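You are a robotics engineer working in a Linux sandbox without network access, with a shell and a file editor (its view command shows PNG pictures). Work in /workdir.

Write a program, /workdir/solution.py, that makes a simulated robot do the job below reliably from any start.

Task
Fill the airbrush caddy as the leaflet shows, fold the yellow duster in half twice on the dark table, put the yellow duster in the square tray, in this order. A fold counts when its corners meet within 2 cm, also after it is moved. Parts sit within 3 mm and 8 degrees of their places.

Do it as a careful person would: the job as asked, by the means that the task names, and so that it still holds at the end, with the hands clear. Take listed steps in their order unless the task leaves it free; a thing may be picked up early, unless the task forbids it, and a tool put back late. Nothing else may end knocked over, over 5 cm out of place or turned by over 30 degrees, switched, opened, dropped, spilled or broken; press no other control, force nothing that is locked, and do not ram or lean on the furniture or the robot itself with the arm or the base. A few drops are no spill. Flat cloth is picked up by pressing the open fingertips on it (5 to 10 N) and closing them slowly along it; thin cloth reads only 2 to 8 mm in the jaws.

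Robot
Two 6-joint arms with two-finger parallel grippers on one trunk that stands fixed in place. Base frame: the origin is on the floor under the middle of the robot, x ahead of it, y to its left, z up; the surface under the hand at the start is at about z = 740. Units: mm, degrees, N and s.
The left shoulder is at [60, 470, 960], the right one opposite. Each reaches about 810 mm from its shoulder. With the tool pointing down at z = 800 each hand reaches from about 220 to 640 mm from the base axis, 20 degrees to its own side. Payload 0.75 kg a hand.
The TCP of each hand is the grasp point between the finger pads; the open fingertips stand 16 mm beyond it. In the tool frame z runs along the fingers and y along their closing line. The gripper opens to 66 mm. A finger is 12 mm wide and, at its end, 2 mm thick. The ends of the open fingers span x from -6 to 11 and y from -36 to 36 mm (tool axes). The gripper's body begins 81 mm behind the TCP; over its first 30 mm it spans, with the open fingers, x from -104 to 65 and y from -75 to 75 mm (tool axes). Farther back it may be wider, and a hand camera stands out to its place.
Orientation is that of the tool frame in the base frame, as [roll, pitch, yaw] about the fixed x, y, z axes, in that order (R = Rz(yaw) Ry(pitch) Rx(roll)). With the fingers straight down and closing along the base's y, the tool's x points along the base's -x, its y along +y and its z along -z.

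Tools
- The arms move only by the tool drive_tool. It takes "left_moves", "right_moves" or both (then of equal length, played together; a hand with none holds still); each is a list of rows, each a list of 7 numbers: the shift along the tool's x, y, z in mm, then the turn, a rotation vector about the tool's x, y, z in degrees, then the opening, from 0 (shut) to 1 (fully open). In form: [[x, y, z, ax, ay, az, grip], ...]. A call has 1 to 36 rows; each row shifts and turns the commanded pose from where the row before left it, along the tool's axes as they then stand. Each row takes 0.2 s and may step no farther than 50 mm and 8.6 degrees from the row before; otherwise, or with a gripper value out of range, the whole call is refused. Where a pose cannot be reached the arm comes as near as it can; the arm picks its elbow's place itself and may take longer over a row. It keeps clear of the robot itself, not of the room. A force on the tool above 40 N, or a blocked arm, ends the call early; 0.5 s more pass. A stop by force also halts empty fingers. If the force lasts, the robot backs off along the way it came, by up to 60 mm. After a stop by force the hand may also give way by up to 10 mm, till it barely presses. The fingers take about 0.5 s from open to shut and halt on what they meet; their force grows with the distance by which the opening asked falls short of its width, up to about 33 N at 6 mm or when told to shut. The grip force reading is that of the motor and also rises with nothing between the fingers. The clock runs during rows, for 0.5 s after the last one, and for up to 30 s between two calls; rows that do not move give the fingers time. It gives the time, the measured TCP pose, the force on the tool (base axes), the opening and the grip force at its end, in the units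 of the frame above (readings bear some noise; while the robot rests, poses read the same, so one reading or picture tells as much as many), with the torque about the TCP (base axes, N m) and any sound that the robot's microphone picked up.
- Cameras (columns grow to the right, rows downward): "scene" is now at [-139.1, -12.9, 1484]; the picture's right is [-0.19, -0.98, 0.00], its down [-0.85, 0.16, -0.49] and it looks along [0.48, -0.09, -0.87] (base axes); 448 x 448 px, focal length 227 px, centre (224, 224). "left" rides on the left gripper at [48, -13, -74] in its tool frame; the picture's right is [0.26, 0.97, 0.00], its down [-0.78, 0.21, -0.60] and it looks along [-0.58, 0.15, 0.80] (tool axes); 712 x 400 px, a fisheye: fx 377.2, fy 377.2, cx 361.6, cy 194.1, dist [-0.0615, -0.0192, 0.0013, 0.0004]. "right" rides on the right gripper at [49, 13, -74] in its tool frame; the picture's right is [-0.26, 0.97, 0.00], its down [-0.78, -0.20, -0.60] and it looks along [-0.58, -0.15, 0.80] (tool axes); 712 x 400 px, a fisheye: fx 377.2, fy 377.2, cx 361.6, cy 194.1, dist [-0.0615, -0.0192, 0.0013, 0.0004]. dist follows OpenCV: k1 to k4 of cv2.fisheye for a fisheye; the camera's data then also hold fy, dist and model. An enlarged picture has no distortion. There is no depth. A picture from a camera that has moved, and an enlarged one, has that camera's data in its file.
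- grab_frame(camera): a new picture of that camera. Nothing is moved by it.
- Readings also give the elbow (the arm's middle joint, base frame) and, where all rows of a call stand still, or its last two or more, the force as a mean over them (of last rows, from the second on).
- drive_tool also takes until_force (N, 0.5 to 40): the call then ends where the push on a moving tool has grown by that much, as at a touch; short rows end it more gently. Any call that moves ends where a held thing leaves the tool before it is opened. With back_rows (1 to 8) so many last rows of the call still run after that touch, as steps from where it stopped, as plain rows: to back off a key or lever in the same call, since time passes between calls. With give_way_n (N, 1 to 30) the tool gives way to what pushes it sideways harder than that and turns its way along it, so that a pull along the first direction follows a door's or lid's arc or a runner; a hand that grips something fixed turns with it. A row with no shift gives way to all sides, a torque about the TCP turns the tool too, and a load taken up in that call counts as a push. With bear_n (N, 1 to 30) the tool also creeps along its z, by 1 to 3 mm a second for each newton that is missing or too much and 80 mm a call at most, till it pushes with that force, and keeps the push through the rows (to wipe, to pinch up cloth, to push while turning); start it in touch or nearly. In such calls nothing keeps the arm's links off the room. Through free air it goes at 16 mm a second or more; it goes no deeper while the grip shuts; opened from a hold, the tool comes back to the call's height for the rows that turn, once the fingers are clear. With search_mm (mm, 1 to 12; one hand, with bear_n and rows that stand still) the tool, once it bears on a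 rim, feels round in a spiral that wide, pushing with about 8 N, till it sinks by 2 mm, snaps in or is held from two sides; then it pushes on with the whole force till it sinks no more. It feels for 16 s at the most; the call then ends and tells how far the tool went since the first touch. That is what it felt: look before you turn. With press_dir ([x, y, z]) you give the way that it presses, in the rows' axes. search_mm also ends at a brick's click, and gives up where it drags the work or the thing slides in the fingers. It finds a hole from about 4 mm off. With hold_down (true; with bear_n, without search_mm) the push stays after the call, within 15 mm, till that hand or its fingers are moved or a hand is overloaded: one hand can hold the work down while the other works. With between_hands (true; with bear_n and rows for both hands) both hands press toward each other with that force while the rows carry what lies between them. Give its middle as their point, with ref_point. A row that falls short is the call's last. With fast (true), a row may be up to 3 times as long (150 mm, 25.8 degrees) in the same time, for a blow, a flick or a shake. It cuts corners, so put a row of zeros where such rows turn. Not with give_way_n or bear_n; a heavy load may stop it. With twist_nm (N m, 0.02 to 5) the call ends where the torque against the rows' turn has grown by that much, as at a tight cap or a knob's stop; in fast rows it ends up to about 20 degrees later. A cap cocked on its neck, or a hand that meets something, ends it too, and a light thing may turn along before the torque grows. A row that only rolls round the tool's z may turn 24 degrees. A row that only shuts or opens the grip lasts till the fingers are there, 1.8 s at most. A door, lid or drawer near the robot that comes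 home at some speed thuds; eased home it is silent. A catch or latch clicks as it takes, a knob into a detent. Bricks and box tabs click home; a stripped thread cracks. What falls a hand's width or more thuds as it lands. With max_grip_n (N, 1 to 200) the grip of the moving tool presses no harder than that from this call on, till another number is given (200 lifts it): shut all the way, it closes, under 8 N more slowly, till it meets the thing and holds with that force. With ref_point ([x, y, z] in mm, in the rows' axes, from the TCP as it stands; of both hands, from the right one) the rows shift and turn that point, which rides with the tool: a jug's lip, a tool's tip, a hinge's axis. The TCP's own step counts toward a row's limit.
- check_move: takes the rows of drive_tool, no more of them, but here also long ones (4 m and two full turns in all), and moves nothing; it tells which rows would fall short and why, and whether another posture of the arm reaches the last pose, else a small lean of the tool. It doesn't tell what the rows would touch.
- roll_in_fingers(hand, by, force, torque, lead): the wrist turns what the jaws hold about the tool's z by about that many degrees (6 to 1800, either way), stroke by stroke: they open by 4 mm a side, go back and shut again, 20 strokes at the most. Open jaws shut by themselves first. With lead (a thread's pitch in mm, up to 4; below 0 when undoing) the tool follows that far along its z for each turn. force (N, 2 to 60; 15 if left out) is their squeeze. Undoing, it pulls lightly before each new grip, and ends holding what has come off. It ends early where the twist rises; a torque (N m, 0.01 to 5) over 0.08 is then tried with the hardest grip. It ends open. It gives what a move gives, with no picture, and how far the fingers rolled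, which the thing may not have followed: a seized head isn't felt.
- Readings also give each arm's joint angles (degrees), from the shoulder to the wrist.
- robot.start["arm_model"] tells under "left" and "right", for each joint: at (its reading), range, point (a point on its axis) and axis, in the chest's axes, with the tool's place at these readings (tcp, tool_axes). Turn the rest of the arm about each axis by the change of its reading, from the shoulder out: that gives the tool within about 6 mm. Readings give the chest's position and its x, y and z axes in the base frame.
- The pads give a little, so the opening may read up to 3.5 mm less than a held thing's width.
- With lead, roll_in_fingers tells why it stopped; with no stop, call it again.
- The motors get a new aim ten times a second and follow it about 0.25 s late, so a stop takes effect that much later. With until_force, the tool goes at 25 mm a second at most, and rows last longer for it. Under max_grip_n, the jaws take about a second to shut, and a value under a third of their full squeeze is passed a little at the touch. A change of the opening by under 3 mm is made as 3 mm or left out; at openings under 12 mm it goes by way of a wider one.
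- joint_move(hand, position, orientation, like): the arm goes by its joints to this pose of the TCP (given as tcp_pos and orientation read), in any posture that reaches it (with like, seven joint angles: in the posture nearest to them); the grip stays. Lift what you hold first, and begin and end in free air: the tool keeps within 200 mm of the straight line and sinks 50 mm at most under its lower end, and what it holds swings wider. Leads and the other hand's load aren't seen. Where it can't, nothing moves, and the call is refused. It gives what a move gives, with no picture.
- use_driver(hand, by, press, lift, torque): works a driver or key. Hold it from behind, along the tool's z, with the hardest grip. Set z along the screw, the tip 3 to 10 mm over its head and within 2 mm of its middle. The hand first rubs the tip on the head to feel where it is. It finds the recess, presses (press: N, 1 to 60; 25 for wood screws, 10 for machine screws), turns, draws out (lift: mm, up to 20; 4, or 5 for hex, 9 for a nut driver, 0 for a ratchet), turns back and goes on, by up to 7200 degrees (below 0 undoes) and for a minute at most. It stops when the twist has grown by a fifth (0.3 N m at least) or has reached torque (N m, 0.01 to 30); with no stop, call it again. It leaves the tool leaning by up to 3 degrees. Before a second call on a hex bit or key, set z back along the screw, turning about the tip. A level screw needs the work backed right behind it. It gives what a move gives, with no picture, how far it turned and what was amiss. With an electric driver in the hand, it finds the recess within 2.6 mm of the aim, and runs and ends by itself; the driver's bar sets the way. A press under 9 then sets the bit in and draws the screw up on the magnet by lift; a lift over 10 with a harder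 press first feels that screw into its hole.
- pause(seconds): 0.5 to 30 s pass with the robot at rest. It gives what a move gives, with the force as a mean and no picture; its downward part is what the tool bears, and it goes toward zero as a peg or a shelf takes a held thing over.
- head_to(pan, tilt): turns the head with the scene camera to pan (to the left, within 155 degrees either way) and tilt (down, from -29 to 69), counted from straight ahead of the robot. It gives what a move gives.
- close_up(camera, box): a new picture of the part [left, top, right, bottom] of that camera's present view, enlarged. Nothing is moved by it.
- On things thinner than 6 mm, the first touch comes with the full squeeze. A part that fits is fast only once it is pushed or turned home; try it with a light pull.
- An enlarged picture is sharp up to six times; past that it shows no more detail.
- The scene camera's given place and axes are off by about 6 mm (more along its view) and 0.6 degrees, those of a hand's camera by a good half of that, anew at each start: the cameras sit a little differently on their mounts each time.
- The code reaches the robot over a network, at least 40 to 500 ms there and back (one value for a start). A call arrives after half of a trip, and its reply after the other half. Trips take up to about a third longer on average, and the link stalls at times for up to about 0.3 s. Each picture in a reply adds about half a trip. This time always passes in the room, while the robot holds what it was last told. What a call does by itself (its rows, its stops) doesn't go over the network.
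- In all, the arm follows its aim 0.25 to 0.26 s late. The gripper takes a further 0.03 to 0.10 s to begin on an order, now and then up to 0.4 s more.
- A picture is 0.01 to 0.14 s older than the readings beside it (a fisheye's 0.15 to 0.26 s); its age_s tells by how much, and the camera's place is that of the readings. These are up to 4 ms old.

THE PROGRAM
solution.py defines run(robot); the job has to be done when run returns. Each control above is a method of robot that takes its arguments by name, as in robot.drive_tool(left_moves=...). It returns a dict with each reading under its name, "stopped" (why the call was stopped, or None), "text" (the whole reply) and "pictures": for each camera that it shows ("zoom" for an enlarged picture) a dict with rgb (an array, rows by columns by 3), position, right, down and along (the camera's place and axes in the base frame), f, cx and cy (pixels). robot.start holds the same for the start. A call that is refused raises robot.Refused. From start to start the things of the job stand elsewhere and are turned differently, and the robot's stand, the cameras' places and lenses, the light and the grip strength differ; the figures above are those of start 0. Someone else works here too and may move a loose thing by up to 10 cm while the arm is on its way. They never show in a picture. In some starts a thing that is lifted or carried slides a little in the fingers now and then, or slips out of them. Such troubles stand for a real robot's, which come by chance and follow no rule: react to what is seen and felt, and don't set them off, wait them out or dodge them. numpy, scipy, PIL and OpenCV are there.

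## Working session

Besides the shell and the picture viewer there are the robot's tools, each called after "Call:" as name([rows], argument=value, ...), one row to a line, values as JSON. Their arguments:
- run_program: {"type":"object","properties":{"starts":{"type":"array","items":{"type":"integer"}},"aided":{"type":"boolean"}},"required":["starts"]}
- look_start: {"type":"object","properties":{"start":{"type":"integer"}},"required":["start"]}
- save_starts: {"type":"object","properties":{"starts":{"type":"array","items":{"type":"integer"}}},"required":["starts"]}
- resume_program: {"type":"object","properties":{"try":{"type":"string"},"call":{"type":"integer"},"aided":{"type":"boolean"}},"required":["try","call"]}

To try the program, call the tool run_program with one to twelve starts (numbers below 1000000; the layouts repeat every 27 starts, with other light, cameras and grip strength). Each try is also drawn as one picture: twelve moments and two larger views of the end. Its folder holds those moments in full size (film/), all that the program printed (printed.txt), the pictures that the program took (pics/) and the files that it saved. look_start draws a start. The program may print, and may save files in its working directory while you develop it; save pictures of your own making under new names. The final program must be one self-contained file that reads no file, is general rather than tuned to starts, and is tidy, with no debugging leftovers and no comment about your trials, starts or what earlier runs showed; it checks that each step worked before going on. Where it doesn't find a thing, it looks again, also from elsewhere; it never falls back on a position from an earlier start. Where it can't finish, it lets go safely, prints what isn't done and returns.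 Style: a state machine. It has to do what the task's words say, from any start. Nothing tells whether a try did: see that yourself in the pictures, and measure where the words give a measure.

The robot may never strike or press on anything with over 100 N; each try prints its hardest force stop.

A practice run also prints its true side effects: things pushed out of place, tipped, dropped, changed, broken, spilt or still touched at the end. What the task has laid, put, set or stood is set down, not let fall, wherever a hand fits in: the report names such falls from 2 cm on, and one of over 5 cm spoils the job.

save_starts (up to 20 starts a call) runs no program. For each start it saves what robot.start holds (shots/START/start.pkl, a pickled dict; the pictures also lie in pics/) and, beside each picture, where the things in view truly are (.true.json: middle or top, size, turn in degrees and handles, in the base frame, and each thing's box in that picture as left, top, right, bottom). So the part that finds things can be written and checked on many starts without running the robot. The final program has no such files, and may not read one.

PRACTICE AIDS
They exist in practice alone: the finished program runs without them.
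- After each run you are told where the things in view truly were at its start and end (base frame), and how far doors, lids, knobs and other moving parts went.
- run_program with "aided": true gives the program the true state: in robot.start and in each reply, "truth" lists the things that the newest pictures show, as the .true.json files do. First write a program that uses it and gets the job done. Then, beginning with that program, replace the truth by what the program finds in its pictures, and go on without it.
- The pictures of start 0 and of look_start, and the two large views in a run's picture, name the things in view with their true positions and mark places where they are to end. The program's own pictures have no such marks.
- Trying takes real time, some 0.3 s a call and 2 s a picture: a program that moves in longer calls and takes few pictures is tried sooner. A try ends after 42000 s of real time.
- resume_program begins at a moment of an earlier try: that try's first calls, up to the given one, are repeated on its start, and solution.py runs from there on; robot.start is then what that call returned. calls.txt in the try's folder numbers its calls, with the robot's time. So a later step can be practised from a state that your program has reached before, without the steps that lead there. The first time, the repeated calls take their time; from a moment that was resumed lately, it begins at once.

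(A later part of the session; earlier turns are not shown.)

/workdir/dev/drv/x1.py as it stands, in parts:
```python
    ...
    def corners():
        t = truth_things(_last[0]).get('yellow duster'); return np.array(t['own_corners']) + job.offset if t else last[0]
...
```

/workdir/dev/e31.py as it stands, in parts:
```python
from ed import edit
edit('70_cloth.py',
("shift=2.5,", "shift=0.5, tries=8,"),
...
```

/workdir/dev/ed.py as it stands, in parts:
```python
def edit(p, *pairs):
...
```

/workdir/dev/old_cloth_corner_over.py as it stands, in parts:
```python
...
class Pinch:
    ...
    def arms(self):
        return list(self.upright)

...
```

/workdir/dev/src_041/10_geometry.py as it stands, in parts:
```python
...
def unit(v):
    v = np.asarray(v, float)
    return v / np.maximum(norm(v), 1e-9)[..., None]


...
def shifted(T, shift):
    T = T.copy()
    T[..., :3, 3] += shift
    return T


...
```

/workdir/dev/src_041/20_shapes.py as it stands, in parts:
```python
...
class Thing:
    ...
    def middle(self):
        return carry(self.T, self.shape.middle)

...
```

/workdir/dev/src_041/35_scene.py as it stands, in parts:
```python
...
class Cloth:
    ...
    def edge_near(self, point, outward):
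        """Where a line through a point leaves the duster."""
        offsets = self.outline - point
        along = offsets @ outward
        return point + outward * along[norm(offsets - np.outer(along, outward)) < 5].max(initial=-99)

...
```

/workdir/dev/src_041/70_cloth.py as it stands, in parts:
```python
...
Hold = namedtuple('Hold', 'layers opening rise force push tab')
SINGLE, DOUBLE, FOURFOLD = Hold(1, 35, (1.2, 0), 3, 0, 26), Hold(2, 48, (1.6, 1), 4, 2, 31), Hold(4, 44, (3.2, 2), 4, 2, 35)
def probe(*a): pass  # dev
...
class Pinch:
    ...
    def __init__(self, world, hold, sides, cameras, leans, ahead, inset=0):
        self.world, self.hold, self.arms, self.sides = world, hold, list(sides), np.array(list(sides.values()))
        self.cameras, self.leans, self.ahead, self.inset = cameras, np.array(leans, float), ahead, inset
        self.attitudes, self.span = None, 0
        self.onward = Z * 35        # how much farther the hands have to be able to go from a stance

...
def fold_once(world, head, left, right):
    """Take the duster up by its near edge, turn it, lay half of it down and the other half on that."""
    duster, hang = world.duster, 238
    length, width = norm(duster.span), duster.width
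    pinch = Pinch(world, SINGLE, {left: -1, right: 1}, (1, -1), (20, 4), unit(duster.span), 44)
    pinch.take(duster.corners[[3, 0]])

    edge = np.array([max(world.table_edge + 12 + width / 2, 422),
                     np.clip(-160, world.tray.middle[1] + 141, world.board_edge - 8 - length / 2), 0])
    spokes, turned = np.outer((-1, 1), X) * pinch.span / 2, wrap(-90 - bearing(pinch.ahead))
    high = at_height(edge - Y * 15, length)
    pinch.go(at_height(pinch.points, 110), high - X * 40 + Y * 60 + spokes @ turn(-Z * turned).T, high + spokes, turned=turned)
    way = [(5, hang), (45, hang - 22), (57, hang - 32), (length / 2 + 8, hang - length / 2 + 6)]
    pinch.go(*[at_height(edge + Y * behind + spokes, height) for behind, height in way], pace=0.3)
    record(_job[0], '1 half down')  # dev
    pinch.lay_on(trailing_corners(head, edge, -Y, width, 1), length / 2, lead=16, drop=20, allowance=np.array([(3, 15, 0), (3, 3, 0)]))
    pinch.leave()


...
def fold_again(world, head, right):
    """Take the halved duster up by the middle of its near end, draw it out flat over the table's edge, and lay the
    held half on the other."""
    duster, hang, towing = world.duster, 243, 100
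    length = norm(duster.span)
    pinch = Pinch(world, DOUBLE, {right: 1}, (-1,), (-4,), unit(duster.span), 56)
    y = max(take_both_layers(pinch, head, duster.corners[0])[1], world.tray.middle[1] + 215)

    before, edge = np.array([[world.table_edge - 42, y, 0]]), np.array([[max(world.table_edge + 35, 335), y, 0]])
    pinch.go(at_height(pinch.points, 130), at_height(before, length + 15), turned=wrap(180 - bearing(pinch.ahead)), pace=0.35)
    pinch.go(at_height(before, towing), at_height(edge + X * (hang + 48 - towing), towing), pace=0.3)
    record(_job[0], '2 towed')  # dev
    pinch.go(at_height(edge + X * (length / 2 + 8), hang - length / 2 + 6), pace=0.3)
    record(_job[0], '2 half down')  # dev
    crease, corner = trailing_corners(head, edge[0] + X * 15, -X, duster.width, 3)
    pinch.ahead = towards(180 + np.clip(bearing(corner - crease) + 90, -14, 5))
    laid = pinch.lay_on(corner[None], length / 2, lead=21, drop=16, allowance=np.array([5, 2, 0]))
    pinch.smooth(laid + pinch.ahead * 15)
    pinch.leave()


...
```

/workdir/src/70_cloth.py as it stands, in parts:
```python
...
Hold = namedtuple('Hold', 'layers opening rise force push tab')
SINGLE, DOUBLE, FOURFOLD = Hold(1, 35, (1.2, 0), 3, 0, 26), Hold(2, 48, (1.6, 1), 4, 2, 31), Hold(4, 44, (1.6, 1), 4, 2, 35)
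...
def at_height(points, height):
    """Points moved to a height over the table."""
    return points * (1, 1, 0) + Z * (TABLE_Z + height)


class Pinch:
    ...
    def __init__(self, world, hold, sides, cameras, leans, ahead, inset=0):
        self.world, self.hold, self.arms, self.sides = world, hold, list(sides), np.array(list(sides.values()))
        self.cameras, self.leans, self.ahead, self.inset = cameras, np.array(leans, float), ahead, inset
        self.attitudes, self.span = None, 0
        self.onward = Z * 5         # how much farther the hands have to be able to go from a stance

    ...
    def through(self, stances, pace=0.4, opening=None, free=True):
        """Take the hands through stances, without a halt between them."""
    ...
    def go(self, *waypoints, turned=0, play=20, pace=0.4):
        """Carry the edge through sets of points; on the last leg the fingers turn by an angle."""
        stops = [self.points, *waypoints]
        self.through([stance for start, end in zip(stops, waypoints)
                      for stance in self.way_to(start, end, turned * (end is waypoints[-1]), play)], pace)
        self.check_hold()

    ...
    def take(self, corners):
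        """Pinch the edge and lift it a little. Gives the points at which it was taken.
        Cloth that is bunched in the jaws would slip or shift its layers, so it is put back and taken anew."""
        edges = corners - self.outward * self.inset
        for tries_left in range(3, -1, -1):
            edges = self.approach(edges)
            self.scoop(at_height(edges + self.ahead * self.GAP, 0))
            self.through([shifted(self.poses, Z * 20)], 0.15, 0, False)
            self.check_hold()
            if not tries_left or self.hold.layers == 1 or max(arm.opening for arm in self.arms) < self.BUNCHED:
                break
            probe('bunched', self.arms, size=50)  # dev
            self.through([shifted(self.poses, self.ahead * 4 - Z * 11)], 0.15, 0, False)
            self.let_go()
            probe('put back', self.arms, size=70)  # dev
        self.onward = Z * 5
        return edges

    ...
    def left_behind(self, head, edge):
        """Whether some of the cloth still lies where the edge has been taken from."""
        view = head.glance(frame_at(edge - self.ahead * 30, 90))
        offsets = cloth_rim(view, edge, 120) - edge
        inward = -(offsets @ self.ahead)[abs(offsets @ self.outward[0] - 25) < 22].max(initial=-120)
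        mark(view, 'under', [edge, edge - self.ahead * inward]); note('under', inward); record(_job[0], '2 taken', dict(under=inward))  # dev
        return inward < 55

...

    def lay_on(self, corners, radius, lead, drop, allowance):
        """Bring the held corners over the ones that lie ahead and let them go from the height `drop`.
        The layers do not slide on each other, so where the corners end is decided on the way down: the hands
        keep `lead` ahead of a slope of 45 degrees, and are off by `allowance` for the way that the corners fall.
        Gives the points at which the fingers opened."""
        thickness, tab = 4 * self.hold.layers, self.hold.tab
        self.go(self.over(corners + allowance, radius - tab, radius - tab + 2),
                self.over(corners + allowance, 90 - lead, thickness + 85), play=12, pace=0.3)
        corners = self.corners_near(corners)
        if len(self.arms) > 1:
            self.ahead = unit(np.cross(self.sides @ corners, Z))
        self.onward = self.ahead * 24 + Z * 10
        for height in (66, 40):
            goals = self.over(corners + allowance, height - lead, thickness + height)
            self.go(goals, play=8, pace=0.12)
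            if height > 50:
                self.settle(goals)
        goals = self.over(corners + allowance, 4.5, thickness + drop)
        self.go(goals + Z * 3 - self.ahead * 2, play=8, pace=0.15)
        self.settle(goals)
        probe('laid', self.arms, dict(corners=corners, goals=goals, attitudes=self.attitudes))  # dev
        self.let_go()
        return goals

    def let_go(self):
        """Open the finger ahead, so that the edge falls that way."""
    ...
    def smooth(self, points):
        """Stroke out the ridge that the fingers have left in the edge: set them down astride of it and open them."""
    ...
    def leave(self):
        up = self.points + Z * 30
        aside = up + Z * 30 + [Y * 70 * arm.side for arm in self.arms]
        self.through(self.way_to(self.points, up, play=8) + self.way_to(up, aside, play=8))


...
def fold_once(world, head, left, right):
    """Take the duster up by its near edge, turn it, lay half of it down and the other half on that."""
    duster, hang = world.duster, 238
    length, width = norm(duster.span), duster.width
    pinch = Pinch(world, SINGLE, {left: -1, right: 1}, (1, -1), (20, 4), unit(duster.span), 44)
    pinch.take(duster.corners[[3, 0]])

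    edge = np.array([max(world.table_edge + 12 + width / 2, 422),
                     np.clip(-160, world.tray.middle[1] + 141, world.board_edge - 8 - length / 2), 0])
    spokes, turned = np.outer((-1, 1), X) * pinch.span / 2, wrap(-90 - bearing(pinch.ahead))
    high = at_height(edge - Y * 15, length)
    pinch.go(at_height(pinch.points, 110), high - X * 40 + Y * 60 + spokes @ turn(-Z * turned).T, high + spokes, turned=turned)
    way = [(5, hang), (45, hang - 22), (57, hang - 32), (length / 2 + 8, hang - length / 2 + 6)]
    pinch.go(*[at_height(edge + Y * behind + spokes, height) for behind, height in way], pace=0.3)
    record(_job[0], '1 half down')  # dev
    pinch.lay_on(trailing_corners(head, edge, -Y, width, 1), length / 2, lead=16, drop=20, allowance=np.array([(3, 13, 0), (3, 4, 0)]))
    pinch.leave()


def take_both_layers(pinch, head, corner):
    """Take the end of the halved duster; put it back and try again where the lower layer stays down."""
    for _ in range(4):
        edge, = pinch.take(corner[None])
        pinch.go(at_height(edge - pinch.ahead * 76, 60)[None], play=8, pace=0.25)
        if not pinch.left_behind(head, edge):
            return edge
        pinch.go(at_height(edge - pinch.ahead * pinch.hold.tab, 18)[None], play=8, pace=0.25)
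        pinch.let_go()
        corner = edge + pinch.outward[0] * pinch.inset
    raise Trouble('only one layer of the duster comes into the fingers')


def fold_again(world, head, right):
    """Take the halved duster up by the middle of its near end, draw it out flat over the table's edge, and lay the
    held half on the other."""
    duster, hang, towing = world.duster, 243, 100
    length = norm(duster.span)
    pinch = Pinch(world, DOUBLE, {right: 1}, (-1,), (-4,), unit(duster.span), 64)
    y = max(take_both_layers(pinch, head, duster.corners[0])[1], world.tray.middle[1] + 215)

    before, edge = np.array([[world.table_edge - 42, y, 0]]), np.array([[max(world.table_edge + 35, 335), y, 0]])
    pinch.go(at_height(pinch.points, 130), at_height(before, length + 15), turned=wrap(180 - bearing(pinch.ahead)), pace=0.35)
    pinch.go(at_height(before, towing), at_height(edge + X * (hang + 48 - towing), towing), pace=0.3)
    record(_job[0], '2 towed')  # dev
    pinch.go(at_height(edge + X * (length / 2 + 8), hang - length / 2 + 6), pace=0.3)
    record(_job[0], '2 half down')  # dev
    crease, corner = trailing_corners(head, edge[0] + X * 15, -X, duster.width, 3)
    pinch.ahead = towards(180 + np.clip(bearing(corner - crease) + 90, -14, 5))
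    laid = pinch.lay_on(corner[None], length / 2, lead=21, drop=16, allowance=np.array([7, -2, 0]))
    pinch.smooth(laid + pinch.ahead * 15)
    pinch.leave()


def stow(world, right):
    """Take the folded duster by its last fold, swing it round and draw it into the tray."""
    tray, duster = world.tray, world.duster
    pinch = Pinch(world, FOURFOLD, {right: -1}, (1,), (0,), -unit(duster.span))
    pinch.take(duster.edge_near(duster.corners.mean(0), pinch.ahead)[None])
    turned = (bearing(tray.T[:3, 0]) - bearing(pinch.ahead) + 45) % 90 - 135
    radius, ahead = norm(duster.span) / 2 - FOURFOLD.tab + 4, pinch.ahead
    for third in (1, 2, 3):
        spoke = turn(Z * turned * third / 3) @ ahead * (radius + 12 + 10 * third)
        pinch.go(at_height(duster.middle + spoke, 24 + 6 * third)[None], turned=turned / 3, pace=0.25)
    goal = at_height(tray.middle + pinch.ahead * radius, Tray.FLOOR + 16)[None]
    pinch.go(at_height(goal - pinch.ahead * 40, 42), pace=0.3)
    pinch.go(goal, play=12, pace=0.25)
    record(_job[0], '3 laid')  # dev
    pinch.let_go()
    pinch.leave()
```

```bash
cd /workdir/dev; cp src_041/70_cloth.py ../src/70_cloth.py; python - <<'EOF'
from ed import edit
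edit('70_cloth.py',
("Hold(2, 48, (1.6, 1), 4, 2, 31), Hold(4, 44, (3.2, 2), 4, 2, 35)","Hold(2, 46, (1.6, 1), 4, 2, 30), Hold(4, 44, (1.6, 1), 4, 2, 35)"),
("self.onward = Z * 35        # how much farther","self.onward = Z * 5         # how much farther"),
("        edges = corners - self.outward * self.inset\n        footing","        edges, self.onward = corners - self.outward * self.inset, Z * 35\n        footing"),
("np.array([(3, 15, 0), (3, 3, 0)])","np.array([(3, 13, 0), (3, 4, 0)])"),
("allowance=np.array([5, 2, 0])","allowance=np.array([5, -1, 0])"),
('''    def lay_on(self,''','''    def face(self, corners):
        """Turn `ahead` square to the line of two corners."""
        if len(corners) > 1:
            self.ahead = unit(np.cross(self.sides @ corners, Z))

    def lay_on(self,'''),
('''4 * self.hold.layers, self.hold.tab
''','''4 * self.hold.layers, self.hold.tab
        self.face(corners)
'''),
('''        if len(self.arms) > 1:
            self.ahead = unit(np.cross(self.sides @ corners, Z))
        self.onward =''','''        self.face(corners)
        self.onward ='''),
(('def take_both_layers','def fold_again'),''),
('''    held half on the other."""''','''    held half on the other. Where the lower layer stays down, the upper one is only put back."""'''),
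('''    y = max(take_both_layers(pinch, head, duster.corners[0])[1], world.tray.middle[1] + 215)

''','''    taken = pinch.take(duster.corners[:1])
    pinch.go(at_height(taken - pinch.ahead * 76, 60), play=8, pace=0.25)
    if pinch.left_behind(head, taken[0]):
        pinch.go(at_height(taken - pinch.ahead * DOUBLE.tab, 18), play=8, pace=0.25)
        pinch.let_go()
        pinch.smooth(taken - pinch.ahead * 18)
        pinch.leave()
        return

    y = max(taken[0, 1], world.tray.middle[1] + 215)
'''),
('''def stow(world, right):
    """Take the folded duster by its last fold, swing it round and draw it into the tray."""''',
'''def take_by_fold(pinch, edge):
    """Take the folded duster. Where it is bunched in the jaws its layers would shift, so it is taken anew."""
    for _ in range(3):
        edge = pinch.take(edge)
        if pinch.arms[0].opening < 5.3:
            return
        pinch.through([shifted(pinch.poses, -Z * 11)], 0.15, 0, False)
        pinch.let_go()
    pinch.take(edge)


def stow(world, right):
    """Take the folded duster by its last fold, swing it round and draw it into the tray."""'''),
("    pinch.take(duster.edge_near(duster.corners.mean(0), pinch.ahead)[None])","    take_by_fold(pinch, duster.edge_near(duster.corners.mean(0), pinch.ahead)[None])"),
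)
EOF
grep -B12 -A3 "TROUBLE stow" ../runs/042_start6509/notes.txt | cut -c1-170
cd ..; python dev/build.py util c11 v; cd dev; python dry8.py "Pinch.left_behind=lambda *a:0; View.visible=lambda s,p,o:np.ones(len(p),bool)" 0,5,8,18,21,26 2>&1 | tail -20; cat dry8.py | tail -30
```

```text
[198 442s] WALL quarter 16:12:41
[199 442s] notch 0 0
[199 442s] STATE stow
[201 450s] edge right [-8.94  0.06  0.  ]
[202 451s] through [0.   2.08] [-2.55 -2.1  -5.11 43.7 ]
[204 454s] TRUTH 3 before [[351, -135, 741], [359, -144, 741], [357, -144, 742], [378, -137, 741]] 0.26 765.0 pairs 27.07 2.24 all 27.07
[204 454s] tilts 2.08 11.92 [ 43.  60.  51.   2.  71. -51.  41.  66.  38.  10.  85. -54.]
[205 456s] press [-0.52 -0.58 -0.63  4.7   5.   16.5 ]
[206 459s] closed [ 0.77 -0.48  0.22 -0.5  -3.2  16.4   7.7  13.8 ]
[207 461s] through [0.   2.08] [ 1.5   1.   -0.78  6.8 ]
[208 461s] TRUTH 3 bunched [[353, -144, 741], [362, -154, 741], [367, -155, 742], [380, -143, 741]] 0.23 796.0 pairs 27.02 5.2 all 27.02
[209 463s] through [0.   2.08] [-0.81 -0.52 -1.51  6.8 ]
[209 463s] TROUBLE stow a pose is out of reach
[209 463s] STATE free_duster
[211 468s] STATE see_duster
[219 474s] tray match 1.0 [ 470. -340.  740.]
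2936 lines
0 (422, -174) [20,0,[10,46,-35],[-2,32,133]][24,-16,4,0] v[-29,188,166] | [-4,[-17,33,161]][-4,0] v[218,197] | [0,[9,81,-50]][0,0] vNone 247 6
5 (522, -24) [20,4,[20,40,-62],[-4,60,140]][32,-20,16,4] v[-31,183,165] | [-4,[-13,38,149]][-4,0] v[218,206] | [4,[9,84,-52]][4,0] vNone 247 8
8 (522, 26) [16,4,[17,40,-63],[-4,68,143]][24,-8,24,8] v[-34,183,188] | [-4,[-12,45,151]][-4,0] v[218,225] | [16,[17,72,-54]][16,0] vNone 246 8
18 (422, 27) [16,4,[18,29,-57],[-4,58,153]][16,-4,8,4] v[-33,183,160] | [-4,[-16,40,162]][-4,0] v[218,197] | [4,[11,84,-45]][4,0] vNone 247 6
21 (422, -124) [20,4,[13,39,-41],[-6,41,143]][24,-16,4,0] v[-30,183,166] | [-4,[-17,33,161]][-4,0] v[218,197] | [0,[9,81,-50]][0,0] vNone 246 7
26 (522, -124) [20,4,[15,50,-52],[-5,53,134]][28,-24,12,4] v[-31,183,165] | [-4,[-13,37,148]][-4,0] v[218,197] | [4,[9,82,-53]][4,0] vNone 249 6
G['cloth_corner']=cc; G['cloth_rim']=lambda v,e,r=0:e[None]; Head.glance=lambda s,p:type('V',(),dict(hand=None))()
lk=Arm.look
def look(s,p): last['arm']=s; return lk(s,p)
Arm.look=look
lg,tk=Pinch.let_go,Pinch.take
def let(s): last['att']=s.attitudes.ravel().astype(int).tolist(); lg(s); s.arms[0].link.robot.width=0.
def take(s,p): s.arms[0].link.robot.width=4; e=tk(s,p); last['grip']=s.leans.astype(int).tolist()+[a.q[3:].astype(int).tolist() for a in s.arms]; return e
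Pinch.let_go,Pinch.take=let,take
def lo(s,t):
    for a in s.arms: park(s.world,a)
Job.look_over=lo
import traceback
def after(s,t,state): out.append(f"FAIL {t} "+' '.join(x.name+str(x.lineno) for x in traceback.extract_tb(t.__traceback__)[2:7])); print(out[-1]); [park(None,a) for a in s.arms]; return s.see_duster
Job.after=after
exec(sys.argv[1]) if len(sys.argv)>1 else 0
for n,c in CENTRES.items():
    if len(sys.argv)>2 and str(n) not in sys.argv[2].split(','): continue
    open('notes.txt','w'); t0=time.time()
    f=Fake('005_start6'); job=Job(f); job.world=w=World(pose(None,(c[0]+130,c[1]+314,750))); tray=Thing('tray',TRAY,pose(None,(c[0],c[1]-271,740))); G['find_tray']=lambda v:tray
    for name in Job.PARTS: w.parts[name]=Thing(name,shape_of(name),w.place(name))
    job.placed=list(Job.PARTS)
    for a in job.arms: park(None,a); a.calibrated=True
    y=np.clip(-160,c[1]-271+141,c[1]+163-139)+66; x=max(c[0]-25,422); out=[]; y2=np.clip(-60,c[1]-271+220,c[1]+163-105)
    seq=[fake_cloth((c[0]+12,c[1]+27) if n==26 else c,263,260),fake_cloth((x,y),260,133,0),fake_cloth((max(c[0]-167+35,335)+67,y),135,133,0),fake_cloth((c[0],c[1]-271),135,135)]
    def nxt(v):
        if 'grip' in last: out.append(f"{last['grip']}{last.get('att')} v{last.get('v')}")
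        last.clear(); return seq.pop(0)
    G['Cloth']=nxt
    G['_job'][0]=job; G['_n'][0]=n; job.run(job.see_duster)
    print(n,c,' | '.join(out).replace(', ',','),round(f.t),round(time.time()-t0),flush=True)
```

```bash
cd /workdir/dev; python dry8.py "
View.visible=lambda s,p,o:np.ones(len(p),bool)
fa=Job.fold_again
def f2(s):
    Pinch.left_behind=lambda *a:1; fa(s); lo(s,0); Pinch.left_behind=lambda *a:0; return fa(s)
Job.fold_again=f2" 0,5,8,18,21,26,22,14,3,15 2>&1 | tail -20; python3 -c "print([27*(63+i//2)+l for i,l in enumerate([4,9,11,16,18,19,20,24,26,1,7,22])])"
```

```text
0 (422, -174) [20,0,[10,46,-35],[-2,32,133]][24,-16,4,0] v[-29,188,166] | [-4,[-17,33,161]][-4,0] v[218,218,197] | [0,[9,81,-50]][0,0] vNone 302 10
3 (472, -174) [20,4,[11,53,-39],[-6,40,133]][28,-16,4,0] v[-31,183,169] | [-4,[-16,34,156]][-4,0] v[218,218,197] | [0,[9,82,-50]][0,0] vNone 302 9
5 (522, -24) [20,4,[20,40,-62],[-4,60,140]][32,-20,16,4] v[-31,183,165] | [-4,[-13,38,149]][-4,0] v[218,218,206] | [4,[9,84,-52]][4,0] vNone 302 9
8 (522, 26) [16,4,[17,40,-63],[-4,68,143]][24,-8,24,8] v[-34,183,188] | [-4,[-12,45,151]][-4,0] v[218,218,225] | [16,[17,72,-54]][16,0] vNone 302 6
18 (422, 27) [16,4,[18,29,-57],[-4,58,153]][16,-4,8,4] v[-33,183,160] | [-4,[-16,40,162]][-4,0] v[218,218,197] | [4,[11,84,-45]][4,0] vNone 302 7
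21 (422, -124) [20,4,[13,39,-41],[-6,41,143]][24,-16,4,0] v[-30,183,166] | [-4,[-17,33,161]][-4,0] v[218,218,197] | [0,[9,81,-50]][0,0] vNone 302 6
26 (522, -124) [20,4,[15,50,-52],[-5,53,134]][28,-24,12,4] v[-31,183,165] | [-4,[-13,37,148]][-4,0] v[218,218,197] | [4,[9,82,-53]][4,0] vNone 304 8
[1705, 1710, 1739, 1744, 1773, 1774, 1802, 1806, 1835, 1810, 1843, 1858]
```

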